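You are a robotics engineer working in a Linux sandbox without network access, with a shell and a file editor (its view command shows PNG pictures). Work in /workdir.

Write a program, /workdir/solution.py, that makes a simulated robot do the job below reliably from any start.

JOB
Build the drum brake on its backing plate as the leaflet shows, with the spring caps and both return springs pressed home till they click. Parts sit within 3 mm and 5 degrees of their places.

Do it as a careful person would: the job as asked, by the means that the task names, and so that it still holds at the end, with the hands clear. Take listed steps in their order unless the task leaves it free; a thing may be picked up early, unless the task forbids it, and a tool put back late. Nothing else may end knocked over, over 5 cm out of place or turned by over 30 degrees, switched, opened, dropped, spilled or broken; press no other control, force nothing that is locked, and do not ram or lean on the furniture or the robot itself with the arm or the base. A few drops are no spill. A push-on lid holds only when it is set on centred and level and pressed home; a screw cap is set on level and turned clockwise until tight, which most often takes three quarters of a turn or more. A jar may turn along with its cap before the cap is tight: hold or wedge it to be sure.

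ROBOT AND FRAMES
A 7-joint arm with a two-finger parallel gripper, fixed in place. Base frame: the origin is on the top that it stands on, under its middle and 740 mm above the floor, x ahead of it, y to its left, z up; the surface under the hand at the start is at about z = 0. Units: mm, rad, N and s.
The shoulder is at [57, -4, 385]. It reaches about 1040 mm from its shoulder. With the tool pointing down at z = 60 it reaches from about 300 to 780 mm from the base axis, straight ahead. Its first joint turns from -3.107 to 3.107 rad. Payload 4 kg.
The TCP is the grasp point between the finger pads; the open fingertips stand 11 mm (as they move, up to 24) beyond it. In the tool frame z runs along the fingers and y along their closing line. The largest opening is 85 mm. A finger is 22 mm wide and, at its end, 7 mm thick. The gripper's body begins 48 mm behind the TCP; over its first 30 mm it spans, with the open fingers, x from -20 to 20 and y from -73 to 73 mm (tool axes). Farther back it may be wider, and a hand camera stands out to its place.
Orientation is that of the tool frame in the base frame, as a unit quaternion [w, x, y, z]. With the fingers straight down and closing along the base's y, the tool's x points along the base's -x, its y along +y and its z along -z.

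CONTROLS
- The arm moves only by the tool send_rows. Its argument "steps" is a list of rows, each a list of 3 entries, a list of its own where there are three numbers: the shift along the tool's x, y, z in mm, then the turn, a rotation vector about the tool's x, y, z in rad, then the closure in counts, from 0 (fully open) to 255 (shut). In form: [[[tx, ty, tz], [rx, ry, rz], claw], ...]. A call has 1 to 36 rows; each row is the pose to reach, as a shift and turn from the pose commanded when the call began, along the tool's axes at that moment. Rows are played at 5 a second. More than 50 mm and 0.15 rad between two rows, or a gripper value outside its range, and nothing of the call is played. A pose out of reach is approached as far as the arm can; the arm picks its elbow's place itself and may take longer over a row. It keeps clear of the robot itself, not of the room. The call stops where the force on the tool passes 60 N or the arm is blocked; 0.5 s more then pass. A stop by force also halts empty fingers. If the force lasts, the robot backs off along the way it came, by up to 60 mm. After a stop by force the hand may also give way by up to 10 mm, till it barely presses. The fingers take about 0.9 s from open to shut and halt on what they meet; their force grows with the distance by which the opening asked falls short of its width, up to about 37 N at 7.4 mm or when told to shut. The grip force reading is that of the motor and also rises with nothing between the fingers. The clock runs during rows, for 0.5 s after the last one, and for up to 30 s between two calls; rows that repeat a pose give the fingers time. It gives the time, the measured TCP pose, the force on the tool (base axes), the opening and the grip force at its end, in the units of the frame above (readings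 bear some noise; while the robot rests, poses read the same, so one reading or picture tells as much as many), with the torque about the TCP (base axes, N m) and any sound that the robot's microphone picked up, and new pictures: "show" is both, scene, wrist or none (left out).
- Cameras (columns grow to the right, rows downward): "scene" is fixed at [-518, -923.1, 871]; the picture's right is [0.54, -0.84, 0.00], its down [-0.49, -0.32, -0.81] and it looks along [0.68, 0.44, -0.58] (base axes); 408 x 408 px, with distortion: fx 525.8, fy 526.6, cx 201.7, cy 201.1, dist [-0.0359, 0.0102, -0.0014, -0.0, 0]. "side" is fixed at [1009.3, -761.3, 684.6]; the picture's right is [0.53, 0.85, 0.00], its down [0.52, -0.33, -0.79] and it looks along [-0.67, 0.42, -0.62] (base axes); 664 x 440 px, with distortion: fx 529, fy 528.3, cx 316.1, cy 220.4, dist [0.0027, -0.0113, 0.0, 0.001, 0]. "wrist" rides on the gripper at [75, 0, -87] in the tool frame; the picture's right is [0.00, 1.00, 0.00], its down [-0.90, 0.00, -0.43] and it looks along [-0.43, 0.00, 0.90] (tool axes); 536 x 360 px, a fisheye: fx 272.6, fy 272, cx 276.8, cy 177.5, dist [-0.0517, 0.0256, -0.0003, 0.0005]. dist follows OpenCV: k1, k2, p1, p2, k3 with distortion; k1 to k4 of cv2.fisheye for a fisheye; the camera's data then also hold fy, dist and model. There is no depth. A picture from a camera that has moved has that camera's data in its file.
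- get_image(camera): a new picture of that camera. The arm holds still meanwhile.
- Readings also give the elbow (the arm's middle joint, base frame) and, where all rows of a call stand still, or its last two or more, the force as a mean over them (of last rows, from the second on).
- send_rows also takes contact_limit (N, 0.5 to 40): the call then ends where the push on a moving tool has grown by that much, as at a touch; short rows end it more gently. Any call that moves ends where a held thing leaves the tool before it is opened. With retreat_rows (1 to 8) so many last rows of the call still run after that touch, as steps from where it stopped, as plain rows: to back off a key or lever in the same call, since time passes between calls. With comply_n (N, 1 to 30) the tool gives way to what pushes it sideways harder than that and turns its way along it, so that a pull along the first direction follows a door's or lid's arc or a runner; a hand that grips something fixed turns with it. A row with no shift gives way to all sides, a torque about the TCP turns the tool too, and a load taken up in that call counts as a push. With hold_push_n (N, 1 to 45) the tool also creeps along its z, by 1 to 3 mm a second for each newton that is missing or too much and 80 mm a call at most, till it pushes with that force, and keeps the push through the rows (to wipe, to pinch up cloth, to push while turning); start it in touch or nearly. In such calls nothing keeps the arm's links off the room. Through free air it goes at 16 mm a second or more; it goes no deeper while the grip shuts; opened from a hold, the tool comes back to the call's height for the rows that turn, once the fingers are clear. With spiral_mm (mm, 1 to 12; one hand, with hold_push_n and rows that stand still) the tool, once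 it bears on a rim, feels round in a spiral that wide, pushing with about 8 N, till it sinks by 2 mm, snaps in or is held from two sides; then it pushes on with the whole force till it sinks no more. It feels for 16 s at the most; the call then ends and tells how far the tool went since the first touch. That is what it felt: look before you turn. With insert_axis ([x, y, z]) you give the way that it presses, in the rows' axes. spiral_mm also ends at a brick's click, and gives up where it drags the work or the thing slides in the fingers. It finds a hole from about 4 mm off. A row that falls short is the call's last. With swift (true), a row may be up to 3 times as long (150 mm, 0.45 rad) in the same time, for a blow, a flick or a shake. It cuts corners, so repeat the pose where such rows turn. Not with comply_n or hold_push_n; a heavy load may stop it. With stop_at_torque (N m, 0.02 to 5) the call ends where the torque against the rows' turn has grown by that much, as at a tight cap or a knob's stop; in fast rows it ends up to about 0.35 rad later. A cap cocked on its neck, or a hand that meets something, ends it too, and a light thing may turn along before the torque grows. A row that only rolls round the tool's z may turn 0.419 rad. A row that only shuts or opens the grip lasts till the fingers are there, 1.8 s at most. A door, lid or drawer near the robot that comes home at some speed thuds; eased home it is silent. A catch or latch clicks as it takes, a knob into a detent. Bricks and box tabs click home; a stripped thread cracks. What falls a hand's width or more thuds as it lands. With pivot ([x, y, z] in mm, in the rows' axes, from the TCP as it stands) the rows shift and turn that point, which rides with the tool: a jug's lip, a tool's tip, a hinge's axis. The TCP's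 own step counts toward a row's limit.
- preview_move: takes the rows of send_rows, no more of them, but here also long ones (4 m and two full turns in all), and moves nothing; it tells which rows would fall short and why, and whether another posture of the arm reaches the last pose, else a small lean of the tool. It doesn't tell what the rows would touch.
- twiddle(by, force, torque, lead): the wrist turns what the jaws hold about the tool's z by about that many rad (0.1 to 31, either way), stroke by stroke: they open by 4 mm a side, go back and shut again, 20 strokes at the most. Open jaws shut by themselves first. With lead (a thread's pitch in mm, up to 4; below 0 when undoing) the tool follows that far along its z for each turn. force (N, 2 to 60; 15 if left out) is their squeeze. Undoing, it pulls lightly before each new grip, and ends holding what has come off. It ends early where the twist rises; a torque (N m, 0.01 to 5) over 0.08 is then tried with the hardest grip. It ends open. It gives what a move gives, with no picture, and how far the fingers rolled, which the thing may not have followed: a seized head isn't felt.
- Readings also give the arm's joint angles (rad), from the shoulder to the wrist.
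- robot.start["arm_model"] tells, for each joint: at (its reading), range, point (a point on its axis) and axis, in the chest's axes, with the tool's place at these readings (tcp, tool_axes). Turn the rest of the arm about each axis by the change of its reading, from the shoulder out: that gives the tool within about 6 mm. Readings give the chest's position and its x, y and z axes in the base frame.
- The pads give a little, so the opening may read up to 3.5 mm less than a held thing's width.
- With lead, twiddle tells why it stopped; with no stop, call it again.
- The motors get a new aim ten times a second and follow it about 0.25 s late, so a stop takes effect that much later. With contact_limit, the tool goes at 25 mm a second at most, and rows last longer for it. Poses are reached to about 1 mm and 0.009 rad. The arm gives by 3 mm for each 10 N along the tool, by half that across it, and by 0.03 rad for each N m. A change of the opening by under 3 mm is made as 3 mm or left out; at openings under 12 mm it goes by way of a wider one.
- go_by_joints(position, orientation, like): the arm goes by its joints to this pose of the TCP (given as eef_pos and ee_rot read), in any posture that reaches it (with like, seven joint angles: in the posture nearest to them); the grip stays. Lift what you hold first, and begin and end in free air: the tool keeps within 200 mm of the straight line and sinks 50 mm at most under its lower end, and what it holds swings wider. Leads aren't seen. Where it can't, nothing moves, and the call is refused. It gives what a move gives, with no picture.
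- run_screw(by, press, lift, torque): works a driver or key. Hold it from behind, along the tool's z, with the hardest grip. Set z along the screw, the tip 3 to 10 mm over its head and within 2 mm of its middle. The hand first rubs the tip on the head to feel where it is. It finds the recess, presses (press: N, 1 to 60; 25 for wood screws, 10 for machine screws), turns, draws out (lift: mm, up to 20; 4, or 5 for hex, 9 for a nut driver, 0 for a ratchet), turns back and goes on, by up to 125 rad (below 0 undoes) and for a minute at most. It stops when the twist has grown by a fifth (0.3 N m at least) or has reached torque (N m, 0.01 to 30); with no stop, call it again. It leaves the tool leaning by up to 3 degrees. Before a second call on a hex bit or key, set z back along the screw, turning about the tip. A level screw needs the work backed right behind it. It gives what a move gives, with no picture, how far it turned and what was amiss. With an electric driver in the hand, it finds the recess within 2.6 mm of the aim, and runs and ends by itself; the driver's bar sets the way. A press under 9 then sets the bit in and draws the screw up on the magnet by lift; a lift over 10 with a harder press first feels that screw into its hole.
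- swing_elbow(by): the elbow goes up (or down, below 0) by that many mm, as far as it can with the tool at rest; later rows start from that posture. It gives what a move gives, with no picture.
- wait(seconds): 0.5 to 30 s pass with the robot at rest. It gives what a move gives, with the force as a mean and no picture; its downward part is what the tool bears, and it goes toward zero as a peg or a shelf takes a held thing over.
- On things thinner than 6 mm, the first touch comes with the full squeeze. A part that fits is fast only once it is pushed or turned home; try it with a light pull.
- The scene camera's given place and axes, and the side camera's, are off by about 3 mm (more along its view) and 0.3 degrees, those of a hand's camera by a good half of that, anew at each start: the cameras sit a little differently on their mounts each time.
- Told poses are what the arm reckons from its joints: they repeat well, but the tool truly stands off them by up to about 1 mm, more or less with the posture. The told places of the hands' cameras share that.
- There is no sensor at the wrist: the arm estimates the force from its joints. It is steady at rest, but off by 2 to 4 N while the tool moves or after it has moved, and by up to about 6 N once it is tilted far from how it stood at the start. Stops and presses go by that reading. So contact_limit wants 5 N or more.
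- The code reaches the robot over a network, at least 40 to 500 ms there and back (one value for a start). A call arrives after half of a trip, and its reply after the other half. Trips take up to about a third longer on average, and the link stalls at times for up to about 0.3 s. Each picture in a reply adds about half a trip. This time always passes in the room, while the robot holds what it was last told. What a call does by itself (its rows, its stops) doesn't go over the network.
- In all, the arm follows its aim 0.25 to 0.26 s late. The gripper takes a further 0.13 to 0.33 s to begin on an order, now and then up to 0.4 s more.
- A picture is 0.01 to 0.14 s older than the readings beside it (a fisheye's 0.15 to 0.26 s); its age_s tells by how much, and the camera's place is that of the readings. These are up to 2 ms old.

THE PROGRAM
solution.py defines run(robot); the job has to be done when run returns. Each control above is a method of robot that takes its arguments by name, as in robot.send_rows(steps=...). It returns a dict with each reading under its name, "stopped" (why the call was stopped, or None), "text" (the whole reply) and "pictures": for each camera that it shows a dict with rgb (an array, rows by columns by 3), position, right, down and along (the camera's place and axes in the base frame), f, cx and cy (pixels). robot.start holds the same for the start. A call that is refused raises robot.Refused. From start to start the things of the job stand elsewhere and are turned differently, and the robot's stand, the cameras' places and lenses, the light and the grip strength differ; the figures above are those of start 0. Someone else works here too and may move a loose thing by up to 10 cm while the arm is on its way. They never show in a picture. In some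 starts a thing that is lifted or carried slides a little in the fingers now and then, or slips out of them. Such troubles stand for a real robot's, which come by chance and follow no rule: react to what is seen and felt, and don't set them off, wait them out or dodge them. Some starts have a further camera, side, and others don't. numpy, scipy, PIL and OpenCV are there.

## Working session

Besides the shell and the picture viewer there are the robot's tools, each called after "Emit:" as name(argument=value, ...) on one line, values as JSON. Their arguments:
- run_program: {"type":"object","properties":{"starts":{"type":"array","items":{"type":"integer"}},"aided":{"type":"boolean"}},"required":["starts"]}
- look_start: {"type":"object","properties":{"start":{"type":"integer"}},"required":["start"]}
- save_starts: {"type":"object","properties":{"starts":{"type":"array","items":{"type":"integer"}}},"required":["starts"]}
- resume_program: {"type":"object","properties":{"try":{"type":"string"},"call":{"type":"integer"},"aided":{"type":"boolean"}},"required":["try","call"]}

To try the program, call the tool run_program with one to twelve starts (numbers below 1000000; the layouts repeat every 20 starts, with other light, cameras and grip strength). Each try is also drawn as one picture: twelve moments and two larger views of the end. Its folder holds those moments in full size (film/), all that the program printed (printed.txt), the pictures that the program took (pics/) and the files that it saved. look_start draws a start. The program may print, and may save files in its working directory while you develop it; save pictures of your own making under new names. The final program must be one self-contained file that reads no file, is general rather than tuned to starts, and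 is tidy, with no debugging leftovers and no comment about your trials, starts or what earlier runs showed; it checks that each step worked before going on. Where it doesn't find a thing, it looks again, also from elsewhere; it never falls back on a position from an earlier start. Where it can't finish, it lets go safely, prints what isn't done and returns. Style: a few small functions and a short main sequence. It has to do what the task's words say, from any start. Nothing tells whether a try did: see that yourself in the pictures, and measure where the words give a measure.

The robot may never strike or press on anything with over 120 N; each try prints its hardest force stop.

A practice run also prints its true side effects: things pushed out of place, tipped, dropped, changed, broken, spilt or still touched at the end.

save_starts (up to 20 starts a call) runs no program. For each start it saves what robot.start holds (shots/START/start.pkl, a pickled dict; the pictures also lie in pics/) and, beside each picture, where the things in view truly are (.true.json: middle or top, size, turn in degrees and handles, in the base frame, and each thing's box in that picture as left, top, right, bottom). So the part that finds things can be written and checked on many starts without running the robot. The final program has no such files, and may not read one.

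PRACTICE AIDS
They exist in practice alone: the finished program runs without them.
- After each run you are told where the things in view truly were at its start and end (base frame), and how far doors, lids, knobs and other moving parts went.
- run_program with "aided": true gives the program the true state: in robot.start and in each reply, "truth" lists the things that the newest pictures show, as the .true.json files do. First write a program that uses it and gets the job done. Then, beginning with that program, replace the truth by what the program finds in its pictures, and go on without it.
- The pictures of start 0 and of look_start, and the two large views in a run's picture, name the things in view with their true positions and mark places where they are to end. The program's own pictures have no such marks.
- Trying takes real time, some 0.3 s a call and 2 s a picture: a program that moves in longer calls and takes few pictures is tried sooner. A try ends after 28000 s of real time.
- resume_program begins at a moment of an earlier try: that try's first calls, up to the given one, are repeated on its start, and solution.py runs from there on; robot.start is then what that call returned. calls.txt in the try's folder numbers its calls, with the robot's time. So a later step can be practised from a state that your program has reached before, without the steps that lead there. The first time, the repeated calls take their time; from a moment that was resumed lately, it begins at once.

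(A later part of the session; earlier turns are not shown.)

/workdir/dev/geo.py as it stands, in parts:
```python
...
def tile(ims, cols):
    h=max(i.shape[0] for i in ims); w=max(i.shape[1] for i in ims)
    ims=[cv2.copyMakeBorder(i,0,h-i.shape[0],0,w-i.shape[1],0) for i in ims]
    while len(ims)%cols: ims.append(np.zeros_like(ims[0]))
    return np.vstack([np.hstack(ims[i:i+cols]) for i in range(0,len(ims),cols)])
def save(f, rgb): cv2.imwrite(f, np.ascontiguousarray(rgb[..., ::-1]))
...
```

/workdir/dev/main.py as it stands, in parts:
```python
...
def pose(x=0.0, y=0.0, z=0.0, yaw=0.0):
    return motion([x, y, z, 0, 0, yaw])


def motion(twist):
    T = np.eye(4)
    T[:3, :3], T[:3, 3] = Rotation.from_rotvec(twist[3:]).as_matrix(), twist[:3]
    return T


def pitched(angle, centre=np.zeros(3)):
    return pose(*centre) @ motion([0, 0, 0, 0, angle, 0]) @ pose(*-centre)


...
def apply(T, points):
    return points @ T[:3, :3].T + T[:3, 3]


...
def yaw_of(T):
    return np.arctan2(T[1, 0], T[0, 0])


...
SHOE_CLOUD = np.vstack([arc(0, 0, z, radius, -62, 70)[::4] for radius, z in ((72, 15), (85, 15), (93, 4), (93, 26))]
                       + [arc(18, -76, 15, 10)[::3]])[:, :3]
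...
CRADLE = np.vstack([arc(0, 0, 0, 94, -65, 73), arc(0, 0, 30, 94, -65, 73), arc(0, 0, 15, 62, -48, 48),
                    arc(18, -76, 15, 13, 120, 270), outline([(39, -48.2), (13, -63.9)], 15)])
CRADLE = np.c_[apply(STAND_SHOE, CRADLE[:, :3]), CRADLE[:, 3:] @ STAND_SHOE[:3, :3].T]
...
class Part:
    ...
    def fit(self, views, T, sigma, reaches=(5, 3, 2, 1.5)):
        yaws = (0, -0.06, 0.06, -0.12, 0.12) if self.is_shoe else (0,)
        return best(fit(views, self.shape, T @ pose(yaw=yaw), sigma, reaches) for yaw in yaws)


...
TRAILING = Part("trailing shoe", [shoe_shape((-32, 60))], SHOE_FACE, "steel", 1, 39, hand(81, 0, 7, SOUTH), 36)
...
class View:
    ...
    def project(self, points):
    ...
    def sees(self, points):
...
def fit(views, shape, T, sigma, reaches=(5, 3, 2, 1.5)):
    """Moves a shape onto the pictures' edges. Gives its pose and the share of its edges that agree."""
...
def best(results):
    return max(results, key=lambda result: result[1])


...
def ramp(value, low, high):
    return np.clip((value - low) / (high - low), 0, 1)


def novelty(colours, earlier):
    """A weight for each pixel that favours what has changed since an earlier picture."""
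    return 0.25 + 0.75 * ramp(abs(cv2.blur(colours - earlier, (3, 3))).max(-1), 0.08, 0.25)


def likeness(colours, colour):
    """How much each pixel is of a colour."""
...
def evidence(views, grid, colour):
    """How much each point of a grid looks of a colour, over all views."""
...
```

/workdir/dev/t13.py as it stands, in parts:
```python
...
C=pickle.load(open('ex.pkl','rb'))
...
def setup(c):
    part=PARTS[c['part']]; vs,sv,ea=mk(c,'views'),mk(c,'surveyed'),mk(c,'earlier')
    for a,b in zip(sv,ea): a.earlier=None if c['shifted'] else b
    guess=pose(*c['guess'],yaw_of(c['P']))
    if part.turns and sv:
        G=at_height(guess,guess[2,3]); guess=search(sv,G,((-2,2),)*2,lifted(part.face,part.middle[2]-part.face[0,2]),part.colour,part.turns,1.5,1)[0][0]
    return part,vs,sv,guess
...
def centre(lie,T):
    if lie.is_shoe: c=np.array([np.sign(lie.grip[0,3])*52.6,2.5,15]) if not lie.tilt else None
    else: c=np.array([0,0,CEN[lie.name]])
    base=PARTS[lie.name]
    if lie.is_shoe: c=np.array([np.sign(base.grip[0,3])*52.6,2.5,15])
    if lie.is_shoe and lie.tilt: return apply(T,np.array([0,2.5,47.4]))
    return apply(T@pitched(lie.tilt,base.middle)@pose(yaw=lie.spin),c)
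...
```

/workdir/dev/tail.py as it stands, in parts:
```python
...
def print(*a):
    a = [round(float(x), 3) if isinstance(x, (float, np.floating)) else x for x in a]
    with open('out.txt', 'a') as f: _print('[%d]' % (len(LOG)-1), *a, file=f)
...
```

```bash
cd /workdir/dev; export OMP_NUM_THREADS=1 OPENBLAS_NUM_THREADS=1; cat > t15.py <<'E'
from t13 import *
def ev(views,grid,colour,mode):
    tot=w=1e-9
    for v in views:
        px=v.project(grid).astype(np.float32); wt=v.sees(grid)*1.0
        tot=tot+wt*cv2.remap(v.cache[mode],px,None,cv2.INTER_LINEAR); w=w+wt
    return tot/np.maximum(w,len(views)-1)
def over(views,shoe,T,mode,N=800):
    cloud, T = SHOE_CLOUD[::2] * [shoe.side, 1, 1] - shoe.middle, T @ pose(*shoe.middle)
    random, mean, spread = np.random.default_rng(0), np.zeros(6), np.diag([25, 30, 25, 0.15, 0.25, 0.25]) ** 2
    for _ in range(16):
        x = random.multivariate_normal(mean, spread, N)
        points = cloud @ Rotation.from_rotvec(-x[:, 3:]).as_matrix() + x[:, None, :3]
        e=ev(views, apply(T, points), shoe.colour,mode).mean(1); elite = x[np.argsort(-e)[:50]]
        mean, spread = elite.mean(0), 1.5 * np.cov(elite.T)
    return T @ motion(mean) @ pose(*-shoe.middle), e.max()
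def two(k):
    c=C[k]; part,vs,sv,guess=setup(c); out=f"{k} {c['id']} tilt {c['truth']['tilt']}"
    for v in vs+sv:
        nov=novelty(v.light,v.earlier.light) if v.earlier else 1
        a=likeness(v.light,part.colour)*nov; b=a*(ramp(v.light[...,1],-0.3,0.3) if part is TRAILING else 1)
        v.cache=[x.astype(np.float32) for x in (a,b)]
    level=pose(*apply(guess,part.middle)[:2],50,yaw_of(c['P']))@pose(*-part.middle)
    for views,mode in ((sv,0),(sv,1),(sv+vs,0),(sv+vs,1)):
        T,e=over(views,part,level@pitched(part.side*1.35,part.middle),mode)
        out+=f" | {np.linalg.norm(centre(part,T)-c['truth']['centre']):3.0f} tilt {np.degrees(np.arccos(T[2,2])):3.0f} ev {e:.2f}"
    return out
with mp.Pool(2) as p: print(*p.map(two,[166,167,168,176,177,178,179,202,203,204,205,206,207]),sep='\n')
E
time python t15.py
```

```text
166 017/57:54 tilt 62 |   5 tilt  67 ev 0.86 |   5 tilt  67 ev 0.86 |  14 tilt  65 ev 0.84 |  14 tilt  65 ev 0.84
167 017/57:58 tilt 62 |   4 tilt  68 ev 0.87 |   4 tilt  68 ev 0.87 |  16 tilt  64 ev 0.85 |  16 tilt  64 ev 0.85
168 017/57:62 tilt 62 |   7 tilt  67 ev 0.85 |   7 tilt  67 ev 0.85 |   6 tilt  67 ev 0.86 |   6 tilt  67 ev 0.86
176 017/58:93 tilt 90 |   5 tilt  90 ev 0.93 |  24 tilt 104 ev 0.54 |   9 tilt  91 ev 0.94 |  38 tilt 103 ev 0.68
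177 017/58:97 tilt 90 |   5 tilt  90 ev 0.93 |  25 tilt 105 ev 0.55 |   5 tilt  89 ev 0.95 |  46 tilt  98 ev 0.65
178 017/58:101 tilt 90 |   5 tilt  90 ev 0.93 |  24 tilt 105 ev 0.55 |   5 tilt  90 ev 0.95 |  64 tilt  88 ev 0.63
179 017/58:111 tilt 90 |   5 tilt  90 ev 0.93 |  28 tilt 106 ev 0.55 |   7 tilt  93 ev 0.95 |  47 tilt  98 ev 0.64
202 017/61:133 tilt 76 |  48 tilt  98 ev 0.71 |  58 tilt  78 ev 0.47 |  37 tilt  98 ev 0.78 | 222 tilt 107 ev 0.65
203 017/61:137 tilt 76 |  48 tilt  98 ev 0.71 |  56 tilt  79 ev 0.47 |  43 tilt 105 ev 0.77 | 220 tilt  94 ev 0.67
204 017/61:141 tilt 76 |  48 tilt  99 ev 0.71 |  56 tilt  79 ev 0.47 |  34 tilt  97 ev 0.79 |  64 tilt  91 ev 0.61
205 017/61:151 tilt 76 |  46 tilt  97 ev 0.70 |  61 tilt  79 ev 0.48 |  44 tilt  97 ev 0.75 |  57 tilt  86 ev 0.64
206 017/61:155 tilt 76 |  35 tilt  93 ev 0.70 |  61 tilt  79 ev 0.48 |  47 tilt  98 ev 0.75 | 257 tilt 103 ev 0.62
207 017/61:159 tilt 76 |  35 tilt  93 ev 0.70 |  60 tilt  78 ev 0.47 |  42 tilt  59 ev 0.76 |  54 tilt  81 ev 0.57
real	0m46.468s
user	0m55.981s
sys	0m1.546s
```

```bash
cd /workdir/dev; python - <<'E'
from t13 import *
c=C[203]; part,vs,sv,guess=setup(c); A=[];B=[]
for v in sv[1:]+vs:
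    nov=novelty(v.light,v.earlier.light) if v.earlier else 1
    a=likeness(v.light,part.colour)*nov
    A.append(v.picture['rgb']); B.append(np.dstack([a*255]*3).astype(np.uint8))
geo.save('/workdir/pics/a0.png',cv2.resize(geo.tile(A+B,4),None,fx=.75,fy=.75,interpolation=cv2.INTER_AREA))
E
```

```text
(no output)
```

View /workdir/pics/a0.png

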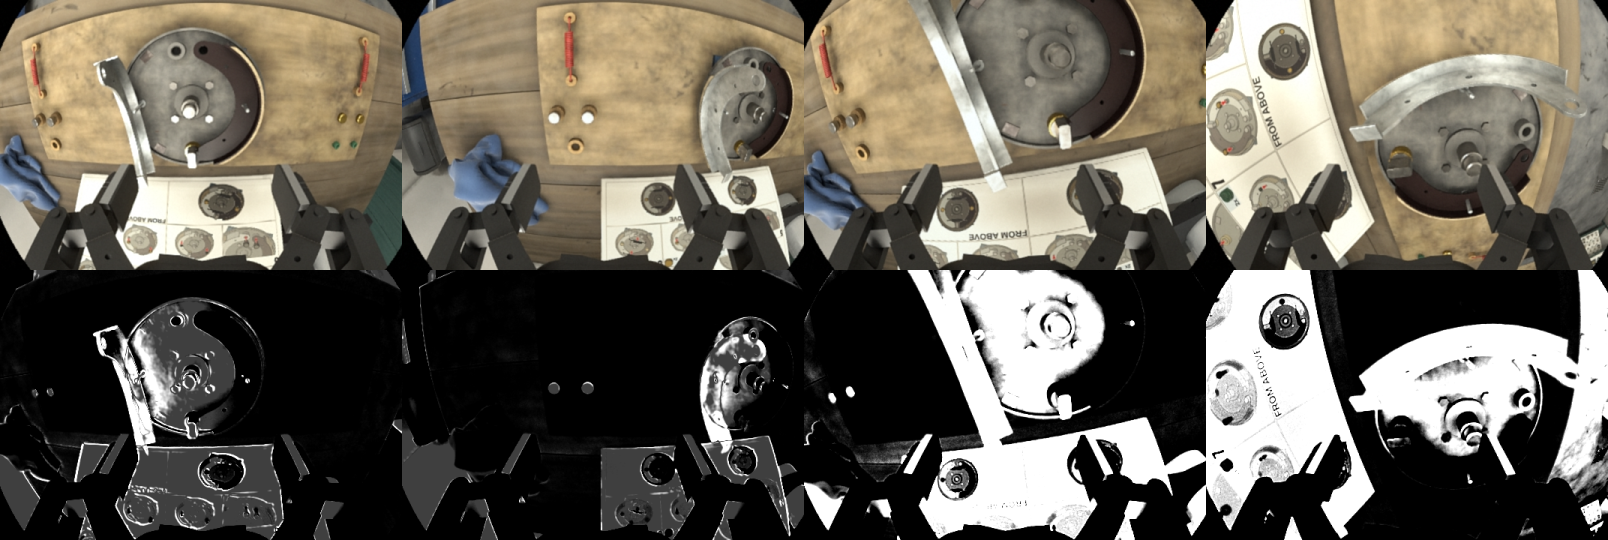

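```bash
cd /workdir/dev; export OMP_NUM_THREADS=1 OPENBLAS_NUM_THREADS=1; cat > t15.py <<'E'
from t13 import *
def ev(views,grid):
    tot=w=1e-9
    for v in views:
        px=v.project(grid).astype(np.float32); wt=v.sees(grid)*1.0
        tot=tot+wt*cv2.remap(v.cache,px,None,cv2.INTER_LINEAR); w=w+wt
    return tot/np.maximum(w,len(views)-1)
def over(views,T,mode,N=600):
    cloud=CRADLE[::5,:3]*[.75,1,.92]
    random, mean, spread = np.random.default_rng(0), np.zeros(6), np.diag([30, 30, 2, 0.1, 0.2, 0.3]) ** 2
    for _ in range(12):
        x = random.multivariate_normal(mean, spread, N)
        points = cloud @ Rotation.from_rotvec(-x[:, 3:]).as_matrix() + x[:, None, :3]
        if mode==0: e=ev(views, apply(T, points)).mean(1)
        else: e=evidence(views,apply(T, points),views[0].col).mean(1)
        e=e-0.01*(x[:,2]/2)**2
        elite = x[np.argsort(-e)[:40]]
        mean, spread = elite.mean(0), 1.5 * np.cov(elite.T)
    return T @ motion(mean), e.max()
def two(k):
    c=C[k]; part,vs,sv,guess=setup(c); out=f"{k} {c['id']} tilt {c['truth']['tilt']}"
    for v in vs+sv:
        v.cache=(likeness(v.light,part.colour)*(novelty(v.light,v.earlier.light) if v.earlier else 1)).astype(np.float32); v.col=part.colour
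    lie=replace(part, shape=[CRADLE], width=3, play=20, tilt=np.pi / 2)
    for views,mode in ((sv,0),(sv+vs,0),(sv+vs,1)):
        R=[]
        for z in (14,40):
            T,e=over(views,pose(*apply(guess,part.middle)[:2],z,yaw_of(c['P'])),mode)
            T,s=lie.fit(vs,T,np.array([3,3,3,.1,.1,.05]),(8,5,3,2,1.5)); R.append((T,s))
        T,s=best(R); out+=f" | {np.linalg.norm(centre(lie,T)-c['truth']['centre']):3.0f} tilt {np.degrees(np.arccos(abs(T[2,0]))):3.0f} s {s:.2f} o {min(r[1] for r in R):.2f}"
    return out
with mp.Pool(2) as p: print(*p.map(two,[166,167,168,176,177,178,179,202,203,204,205,206,207]),sep='\n')
E
time python t15.py
```

```text
166 017/57:54 tilt 62 |   6 tilt  60 s 0.54 o 0.45 |  13 tilt  60 s 0.51 o 0.41 |   3 tilt  59 s 0.53 o 0.45
167 017/57:58 tilt 62 |  10 tilt  61 s 0.58 o 0.39 |   8 tilt  61 s 0.58 o 0.37 |   1 tilt  61 s 0.59 o 0.42
168 017/57:62 tilt 62 |  10 tilt  60 s 0.56 o 0.37 |   3 tilt  63 s 0.58 o 0.44 |   3 tilt  63 s 0.57 o 0.45
176 017/58:93 tilt 90 |   4 tilt  89 s 0.70 o 0.22 |  13 tilt  88 s 0.67 o 0.35 |   4 tilt  89 s 0.70 o 0.21
177 017/58:97 tilt 90 |   5 tilt  89 s 0.61 o 0.28 |   5 tilt  89 s 0.60 o 0.32 |  76 tilt  74 s 0.21 o 0.17
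178 017/58:101 tilt 90 |   6 tilt  90 s 0.69 o 0.29 |   4 tilt  88 s 0.68 o 0.17 |  78 tilt  74 s 0.19 o 0.15
179 017/58:111 tilt 90 |   3 tilt  89 s 0.69 o 0.24 |   3 tilt  89 s 0.68 o 0.66 |   7 tilt  88 s 0.66 o 0.14
202 017/61:133 tilt 76 |   2 tilt  77 s 0.62 o 0.32 |  10 tilt  77 s 0.53 o 0.31 | 172 tilt  60 s 0.20 o 0.15
203 017/61:137 tilt 76 |   3 tilt  75 s 0.60 o 0.47 |  19 tilt  77 s 0.49 o 0.34 | 183 tilt  75 s 0.23 o 0.12
204 017/61:141 tilt 76 |   2 tilt  75 s 0.56 o 0.42 |  12 tilt  75 s 0.57 o 0.42 |  55 tilt  81 s 0.15 o 0.15
205 017/61:151 tilt 76 |   3 tilt  75 s 0.54 o 0.37 |  11 tilt  75 s 0.46 o 0.36 |  45 tilt  85 s 0.15 o 0.12
206 017/61:155 tilt 76 |   1 tilt  77 s 0.68 o 0.34 |  12 tilt  74 s 0.59 o 0.29 | 143 tilt  85 s 0.24 o 0.10
207 017/61:159 tilt 76 |   1 tilt  77 s 0.63 o 0.35 |   2 tilt  75 s 0.55 o 0.34 |  27 tilt  66 s 0.16 o 0.15
real	1m21.749s
user	2m7.083s
sys	0m1.140s
```

```bash
cd /workdir; ls; ls dev; wc -l dev/main.py; cat -n dev/main.py | sed -n 1,330p
```

```text
dev
pics
runs
shots
solution.py
start0
a.out
aid.py
b.out
ba.py
base.py
chk.py
col.pkl
drops.pkl
e1.py
e2.py
e3.py
e4.py
e9.pkl
ed.py
ev.py
ex.pkl
f1.py
f2.py
f3.py
geo.py
log6.pkl
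logs.py
main.py
main_v1.py
main_v2.py
main_v3.py
mkex.py
mkset.py
mont.py
p.out
rep.sh
set.pkl
sh.py
slips.py
survey.pkl
t1.py
t10.py
t11.py
t12.py
t13.py
t14.py
t15.py
t2.out
t2.py
t3.out
t3.py
t4.py
t5.py
t6.py
t7.py
t8.py
t9.py
t9b.py
tail.py
x1.py
x2.py
zoom.py
954 dev/main.py
     1	"""Builds the drum brake on its backing plate, guided by the hand camera."""
     2	from dataclasses import dataclass, replace
     3	
     4	import cv2
     5	import numpy as np
     6	from scipy.ndimage import gaussian_filter1d
     7	from scipy.spatial.transform import Rotation
     8	
     9	TOOL_DOWN = np.diag([1.0, -1.0, -1.0, 1.0])
    10	ARM_AXIS = np.array([60.0, 0.0])
    11	OPEN = 85.0
    12	TRAVEL, OVERHEAD = 140.0, 340.0              # heights of the TCP: over the work, and over all on the bench
    13	NEAR = ((-360, 360), (-150, 125))            # where loose parts are looked for first, in the plate's frame
    14	FAR = ((-530, 470), (-220, 150))             # and where next
    15	TABLE, BOARD = 0.0, 12.0
    16	FLOORS = TABLE, BOARD, 34.0, 52.5            # what a part may rest on: also the plate, and a shoe's web
    17	CLEARING = (-435, -20, TABLE, 0.35)          # beside the board, where there is room to stand a part up
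    18	LEAN = 0.9                                   # of the hand when it takes a toppled part to stand it up
    19	WEST, SOUTH, EAST = -np.pi, -np.pi / 2, 0.0  # headings in the plate's frame, whose bush lies north
    20	LEVEL = np.array([3, 3, 0, 0, 0, 0.05])      # how far a pose may be off: lying flat, fallen, and held
    21	FALLEN = np.array([3, 3, 3, 0, 0, 0.15])
    22	TILTED = np.array([3, 3, 5, 0.1, 0.1, 0.05])
    23	IN_HAND = np.array([0.5, 2, 3, 0.05, 0.02, 0.02])
    24	
    25	
    26	class Trouble(Exception):
    27	    """A step that did not work and may be tried again."""
    28	
    29	
    30	class Lost(Exception):
    31	    """The job can't go on."""
    32	
    33	
    34	# ---------------------------------------------------------------- poses (4 x 4, mm and rad)
    35	
    36	def pose(x=0.0, y=0.0, z=0.0, yaw=0.0):
    37	    return motion([x, y, z, 0, 0, yaw])
    38	
    39	
    40	def motion(twist):
    41	    T = np.eye(4)
    42	    T[:3, :3], T[:3, 3] = Rotation.from_rotvec(twist[3:]).as_matrix(), twist[:3]
    43	    return T
    44	
    45	
    46	def pitched(angle, centre=np.zeros(3)):
    47	    return pose(*centre) @ motion([0, 0, 0, 0, angle, 0]) @ pose(*-centre)
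    48	
    49	
    50	def twist_between(A, B):
    51	    T = np.linalg.inv(A) @ B
    52	    return np.r_[T[:3, 3], Rotation.from_matrix(T[:3, :3]).as_rotvec()]
    53	
    54	
    55	def blend(A, B, share):
    56	    return A @ motion(share * twist_between(A, B))
    57	
    58	
    59	def distance(A, B):
    60	    return np.linalg.norm(A[:2, 3] - B[:2, 3])
    61	
    62	
    63	def apply(T, points):
    64	    return points @ T[:3, :3].T + T[:3, 3]
    65	
    66	
    67	def raised(T, height):
    68	    return pose(z=height) @ T
    69	
    70	
    71	def at_height(T, z):
    72	    return raised(T, z - T[2, 3])
    73	
    74	
    75	def yaw_of(T):
    76	    return np.arctan2(T[1, 0], T[0, 0])
    77	
    78	
    79	def wrap(angle):
    80	    return (angle + np.pi) % (2 * np.pi) - np.pi
    81	
    82	
    83	def unit(v):
    84	    return v / (np.linalg.norm(v, axis=-1, keepdims=True) + 1e-9)
    85	
    86	
    87	def hand(x, y, z, heading):
    88	    """The tool pointing down, with its camera on the side of the heading."""
    89	    return pose(x, y, z, heading) @ TOOL_DOWN
    90	
    91	
    92	def azimuth(T):
    93	    return np.arctan2(*(T[:2, 3] - ARM_AXIS)[::-1])
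    94	
    95	
    96	def reach_of(T):
    97	    return np.linalg.norm(T[:2, 3] - ARM_AXIS)
    98	
    99	
   100	def fingertip(gap):
   101	    """How far the fingertips stand beyond the TCP."""
   102	    return np.sqrt(57.5 ** 2 - (gap / 2 - 5.7) ** 2) - 33
   103	
   104	
   105	# ---------------------------------------------------------------- shapes
   106	# A shape is a list of edges (rows of a place and a direction) and of convex solids (rows of corners).
   107	
   108	def arc(x, y, z, radius, start=0, end=360):
   109	    count = int(np.clip(radius * np.radians(abs(end - start)) / 1.5, 12, 60))
   110	    a = np.radians(start + (np.arange(count) + 0.5) * (end - start) / count)
   111	    out = np.c_[np.cos(a), np.sin(a), 0 * a]
   112	    return np.c_[[x, y, z] + radius * out, np.cross([0, 0, 1], out)]
   113	
   114	
   115	def outline(corners, z):
   116	    corners, edges = np.c_[corners, np.full(len(corners), z)], []
   117	    for a, b in zip(corners, corners[1:]):
   118	        count = int(max(4, np.linalg.norm(b - a) / 2))
   119	        edges.append(np.c_[a + (np.arange(count)[:, None] + 0.5) / count * (b - a), np.tile(unit(b - a), (count, 1))])
   120	    return np.vstack(edges)
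   121	
   122	
   123	def mirrored(points):
   124	    return points * np.resize([-1, 1, 1], points.shape[1])
   125	
   126	
   127	def lifted(points, height):
   128	    return points + height * np.eye(points.shape[1])[2]
   129	
   130	
   131	def disc(radius, z):
   132	    return arc(0, 0, z, radius)[:, :3]
   133	
   134	
   135	def drum(radius, low, high, bevel=0.0):
   136	    rings = (radius - bevel, low), (radius, low + bevel), (radius, high - bevel), (radius - bevel, high)
   137	    return np.vstack([disc(*ring) for ring in rings])
   138	
   139	
   140	def rod(radius, start, end, z):
   141	    """A cylinder along x."""
   142	    return lifted(drum(radius, start, end, radius / 5)[:, ::-1], z)
   143	
   144	
   145	def shoe_shape(lining):
   146	    """A right-hand shoe about the centre of its arc."""
   147	    web = 16.5
   148	    return np.vstack([arc(18, -76, web, 6.3), arc(18, -76, web, 13, 120, 270), arc(75, 0, web, 3),
   149	                      arc(48, 54, web, 2.3), arc(48, -54, web, 2.3), arc(0, 0, web, 62, -48, 48),
   150	                      outline([(39, -48.2), (13, -63.9)], web), outline([(39, 48.2), (26, 56), (12, 65)], web),
   151	                      outline([(12, 90), (24, 90)], web), arc(0, 0, 29, 100, *lining)])
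   152	
   153	
   154	SHOE_FACE = np.vstack([arc(0, 0, 16.5, 62, 55, -55), arc(18, -76, 16.5, 13, 110, 280), arc(0, 0, 16.5, 93, -65, 73),
   155	                       outline([(10, 90), (10, 64)], 16.5)])[:, :3]
   156	SHOE_CLOUD = np.vstack([arc(0, 0, z, radius, -62, 70)[::4] for radius, z in ((72, 15), (85, 15), (93, 4), (93, 26))]
   157	                       + [arc(18, -76, 15, 10)[::3]])[:, :3]
   158	STAND_SHOE = pose(-15, 0, 100) @ pitched(np.pi / 2)  # onto its lining, like a cradle
   159	CRADLE = np.vstack([arc(0, 0, 0, 94, -65, 73), arc(0, 0, 30, 94, -65, 73), arc(0, 0, 15, 62, -48, 48),
   160	                    arc(18, -76, 15, 13, 120, 270), outline([(39, -48.2), (13, -63.9)], 15)])
   161	CRADLE = np.c_[apply(STAND_SHOE, CRADLE[:, :3]), CRADLE[:, 3:] @ STAND_SHOE[:3, :3].T]
   162	CAM_TOP = [(x * a, y * a) for a in (1, -1) for x, y in ((3.5, -13), (6, -10.5), (6, 10.5), (3.5, 13))]
   163	CAM_FACE = np.c_[CAM_TOP, np.full(8, 37)]
   164	COIL_FACE = np.array([(-27, -6, 17.7), (27, -6, 17.7), (27, 6, 17.7), (-27, 6, 17.7)])
   165	CAM_BODY = [np.vstack([CAM_FACE, lifted(CAM_FACE, -22)]), drum(11, 13, 15), drum(7, 0, 13, 1.2)]
   166	PIN_BODY = [drum(9.4, 17, 28, 0.9), drum(5.2, 0, 17, 1.2)]
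   167	STEADY_BODY = [drum(7, 1, 15, 1.5), arc(0, 0, 13.5, 3.6), arc(0, 0, 13.5, 3.6, 12, 372)]
   168	CAP_BODY, CAP_HOLE = [drum(10, 0, 10, 1)], [arc(0, 0, 10, 3.7)]
   169	HOOK = [rod(1.3, 25, 49, 12.3), drum(1.3, 0, 13) + [48, 0, 0]]
   170	RETURN_BODY = [rod(5.9, -26.2, 26.2, 17.7), *HOOK, *map(mirrored, HOOK)]
   171	PLATE_FACE = disc(106, 36)
   172	HUB = np.vstack([arc(0, 0, 82, 7.5), arc(0, 0, 42, 24)])
   173	PLATE_ROUND = [HUB, arc(0, 0, 40, 108), arc(0, 0, 40, 104.4)]
   174	BUSH = np.vstack([arc(0, 78, 47, 13), arc(0, 78, 47, 8.2)])
   175	STEADY_POSTS = np.vstack([arc(x, 0, 75.5, 3) for x in (-75, 75)])
   176	PLATE_HALF = np.vstack([arc(0, 0, 40, 104.4, -90, 90), arc(0, 0, 40, 108, -90, 90), arc(18, -76, 49.5, 11.8),
   177	                        arc(18, -76, 48.3, 6.3), arc(75, 0, 36.3, 5.6)])
   178	
   179	
   180	@dataclass(eq=False)
   181	class Part:
   182	    name: str
   183	    shape: object
   184	    face: np.ndarray     # the polygon that is looked for from above
   185	    colour: str
   186	    turns: int           # how many ways round it looks the same, 0 if it is round
   187	    width: float         # between the fingers
   188	    grip: np.ndarray     # the pose of the fingertips in the part's frame
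   189	    entry: float         # how far it is lowered from its first possible touch to its seat
   190	    lies: tuple = ()     # how it rests when toppled: tilt and spin in degrees, turns, and width across
   191	    crown: float = 0.0   # the height at which it is pressed, if it has to click
   192	    rest: float = 0.0    # of its frame over what it rests on
   193	    play: float = 12.0   # how much wider the fingers open to go round it
   194	    tilt: float = 0.0
   195	    spin: float = 0.0
   196	
   197	    @property
   198	    def is_shoe(self):
   199	        return self.shape[0].shape[1] == 6
   200	
   201	    @property
   202	    def side(self):
   203	        return np.sign(self.face[:, 0].mean())
   204	
   205	    @property
   206	    def middle(self):
   207	        return (self.face if self.is_shoe else self.shape[0]).mean(0)
   208	
   209	    def toppled(self, tilt, spin, turns, width):
   210	        """The part as it lies with its top toward x."""
   211	        tilt, spin = np.radians([tilt, spin])
   212	        shape = [apply(pitched(tilt, self.middle) @ pose(yaw=spin), solid) for solid in self.shape if solid.shape[1] == 3]
   213	        rest = -np.vstack(shape)[:, 2].min()
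   214	        return replace(self, shape=shape, turns=turns, width=width, rest=rest, tilt=tilt, spin=spin)
   215	
   216	    def alike(self, T, yaw):
   217	        """Of the poses in which the part looks as at T, the one nearest to a yaw."""
   218	        off = wrap(yaw - yaw_of(T))
   219	        return T @ pose(yaw=off - wrap(off * self.turns) / self.turns if self.turns else off)
   220	
   221	    def fit(self, views, T, sigma, reaches=(5, 3, 2, 1.5)):
   222	        yaws = (0, -0.06, 0.06, -0.12, 0.12) if self.is_shoe else (0,)
   223	        return best(fit(views, self.shape, T @ pose(yaw=yaw), sigma, reaches) for yaw in yaws)
   224	
   225	
   226	CAM = Part("brake cam", CAM_BODY, CAM_FACE, "steel", 2, 12, hand(0, 0, 17, SOUTH), 14,
   227	           ((104, 0, 1, 26), (90, 90, 1, 12), (180, 90, 2, 12)))
   228	LEADING = Part("leading shoe", [mirrored(shoe_shape((-55, 55)))], mirrored(SHOE_FACE), "dark", 1, 39,
   229	               hand(-81, 0, 7, SOUTH), 36)
   230	TRAILING = Part("trailing shoe", [shoe_shape((-32, 60))], SHOE_FACE, "steel", 1, 39, hand(81, 0, 7, SOUTH), 36)
   231	ANCHOR = Part("anchor pin", PIN_BODY, disc(9, 28), "steel", 0, 19, hand(0, 0, 18.5, EAST), 17,
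   232	              ((77, 0, 1, 19), (180, 0, 0, 19)))
   233	STEADY = Part("steady spring", STEADY_BODY, disc(7, 10), "green", 0, 15, hand(0, 0, 3, EAST), 23, ((90, 0, 2, 15),))
   234	CAP = Part("spring cap", CAP_BODY, disc(9.5, 8), "gold", 0, 20, hand(0, 0, 1.5, EAST), 8, ((90, 0, 2, 20),), 10)
   235	RETURN = Part("return spring", RETURN_BODY, COIL_FACE, "red", 2, 54, hand(0, 0, 15, SOUTH), 11,
   236	              tuple((tilt, 90, 1, 54) for tilt in range(79, 181, 20)), 24, 1)
   237	
   238	# The leaflet's steps: each part with the place of its foot on the plate.
   239	STEPS = [(CAM, (0, 78, 34)), (LEADING, (0, 0, 36)), (TRAILING, (0, 0, 36)),
   240	         (ANCHOR, (-18, -76, 36)), (ANCHOR, (18, -76, 36)), (STEADY, (-75, 0, 52.5)), (STEADY, (75, 0, 52.5)),
   241	         (CAP, (-75, 0, 69)), (CAP, (75, 0, 69)), (RETURN, (0, 54, 42)), (RETURN, (0, -54, 42))]
   242	
   243	
   244	# ---------------------------------------------------------------- pictures
   245	
   246	class View:
   247	    """A picture with its camera; one from the hand also knows what the fingers hide."""
   248	
   249	    def __init__(self, picture, mount=np.zeros(6), tool=None, gap=OPEN):
   250	        self.picture, self.tool, self.gap, self.earlier = picture, tool, gap, None
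   251	        rgb = picture["rgb"].astype(np.float32)
   252	        redness = (rgb[..., 0] - rgb[..., 1]) / (rgb[..., 0] + rgb[..., 1] + 20)
   253	        self.image = np.dstack([9 * np.sqrt(rgb + 4), 200 * redness])
   254	        light = np.log(rgb[::3, ::3] + 6)
   255	        warmth = light[..., 0] - light[..., 2]
   256	        low, high = np.percentile(warmth, [88, 97])
   257	        self.light = np.log(rgb + 6) - np.median(light[(warmth >= low) & (warmth <= high)], 0)
   258	        self.legible = 1 - 0.97 * ramp(rgb[..., 1], 235, 250)
   259	        self.told = np.eye(4)
   260	        self.told[:3, :3] = Rotation.from_matrix(
   261	            np.array([picture[axis] for axis in ("right", "down", "along")]).T).as_matrix()
   262	        self.told[:3, 3] = picture["position"]
   263	        self.camera = self.told @ motion(mount)
   264	
   265	    def project(self, points):
   266	        p = self.picture
   267	        c = (points - self.camera[:3, 3]) @ self.camera[:3, :3]
   268	        k, radial = p.get("dist", [0, 0]), np.hypot(c[..., 0], c[..., 1]) + 1e-9
   269	        r = np.arctan2(radial, c[..., 2])
   270	        if p.get("model") != "fisheye":
   271	            r = np.tan(np.minimum(r, 1.0))
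   272	        scale = r * (1 + k[0] * r ** 2 + k[1] * r ** 4) / radial
   273	        return np.stack([p["cx"] + p["f"] * scale * c[..., 0], p["cy"] + p.get("fy", p["f"]) * scale * c[..., 1]], -1)
   274	
   275	    def colours(self, grid):
   276	        """The colours at a grid of points, as logarithms and relative to the wood in the picture, and a weight
   277	        for each that is low under glare and at a slant."""
   278	        pixels = self.project(grid).astype(np.float32)
   279	        colours, legible = (cv2.remap(layer, pixels, None, cv2.INTER_LINEAR) for layer in (self.light, self.legible))
   280	        return colours, legible * self.sees(grid) * unit(grid - self.camera[:3, 3])[..., 2] ** 4
   281	
   282	    def sees(self, points):
   283	        size = np.array(self.image.shape[1::-1])
   284	        offset = self.project(points) - size / 2
   285	        seen = (abs(offset) < size / 2 - 4).all(-1)
   286	        if self.tool is not None:
   287	            seen &= np.linalg.norm(offset, axis=-1) < size[0] / 2
   288	            to_tool = np.linalg.inv(self.tool)
   289	            eye = apply(to_tool, self.camera[:3, 3])
   290	            ray = apply(to_tool, points) - eye
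   291	            for x in (-12, 0, 12):
   292	                share = (x - eye[0]) / np.minimum(ray[..., 0], -1e-6)
   293	                side = abs(eye[1] + share * ray[..., 1]) - self.gap / 2
   294	                back = fingertip(self.gap) - eye[2] - share * ray[..., 2]
   295	                finger = (back > -1) & (side > -1) & (side < 9 + 1.3 * np.maximum(back - 12, 0))
   296	                seen &= ~((share < 1) & (finger | (back > 60)))
   297	        return seen
   298	
   299	    def contour(self, shape, T):
   300	        """A shape's edge points in this view: its own edges, and the outline of its solids."""
   301	        solids, edges = ([item for item in shape if item.shape[1] == size] for size in (3, 6))
   302	        pixels = [self.project(apply(T, solid)).astype(np.float32) for solid in solids]
   303	        hulls = [cv2.convexHull(p, returnPoints=False)[:, 0] for p in pixels]
   304	        for solid, p, hull in zip(solids, pixels, hulls):
   305	            loop = np.r_[hull, hull[0]]
   306	            run = np.r_[0, np.cumsum(np.linalg.norm(np.diff(p[loop], axis=0), axis=1) + 1e-6)]
   307	            k, share = np.divmod(np.interp(np.arange(1, run[-1], 2.5), run, np.arange(len(loop))), 1)
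   308	            a, b = solid[loop[k.astype(int)]], solid[loop[k.astype(int) + 1]]
   309	            points = a + share[:, None] * (b - a)
   310	            others = [q[h] for q, h in zip(pixels, hulls) if h is not hull]
   311	            free = [all(cv2.pointPolygonTest(other, pixel, True) < -1 for other in others)
   312	                    for pixel in self.project(apply(T, points)).tolist()]
   313	            edges.append(np.c_[points, unit(b - a)][free])
   314	        return np.vstack(edges)
   315	
   316	    def edges(self, shape, T, reach):
   317	        """Looks for an edge across each point of a shape. Gives the points that have one, with its pixel and
   318	        normal, and how many points are in sight."""
   319	        shape = self.contour(shape, T)
   320	        pixel = self.project(apply(T, shape[:, :3]))
   321	        tangent = unit(self.project(apply(T, shape[:, :3] + 0.1 * shape[:, 3:])) - pixel)
   322	        normal = tangent[:, ::-1] * [-1, 1]
   323	        steps = np.arange(-reach - 1, reach + 1.01, 0.25)
   324	        line = pixel[:, None] + steps[:, None] * normal[:, None]
   325	        profile = sum(cv2.remap(self.image, (line + k * tangent[:, None]).astype(np.float32), None, cv2.INTER_CUBIC)
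   326	                      for k in (-1, 0, 1)) / 3
   327	        slope = 4 * np.linalg.norm(gaussian_filter1d(profile, 2, axis=1, order=1), axis=2)
   328	        before, middle, after = slope[:, 3:-5], slope[:, 4:-4], slope[:, 5:-3]
   329	        peaks = middle * (middle >= before) * (middle >= after)
   330	        top = np.arange(len(shape)), (peaks * np.exp(-0.5 * (steps[4:-4] / reach) ** 2)).argmax(1)
```

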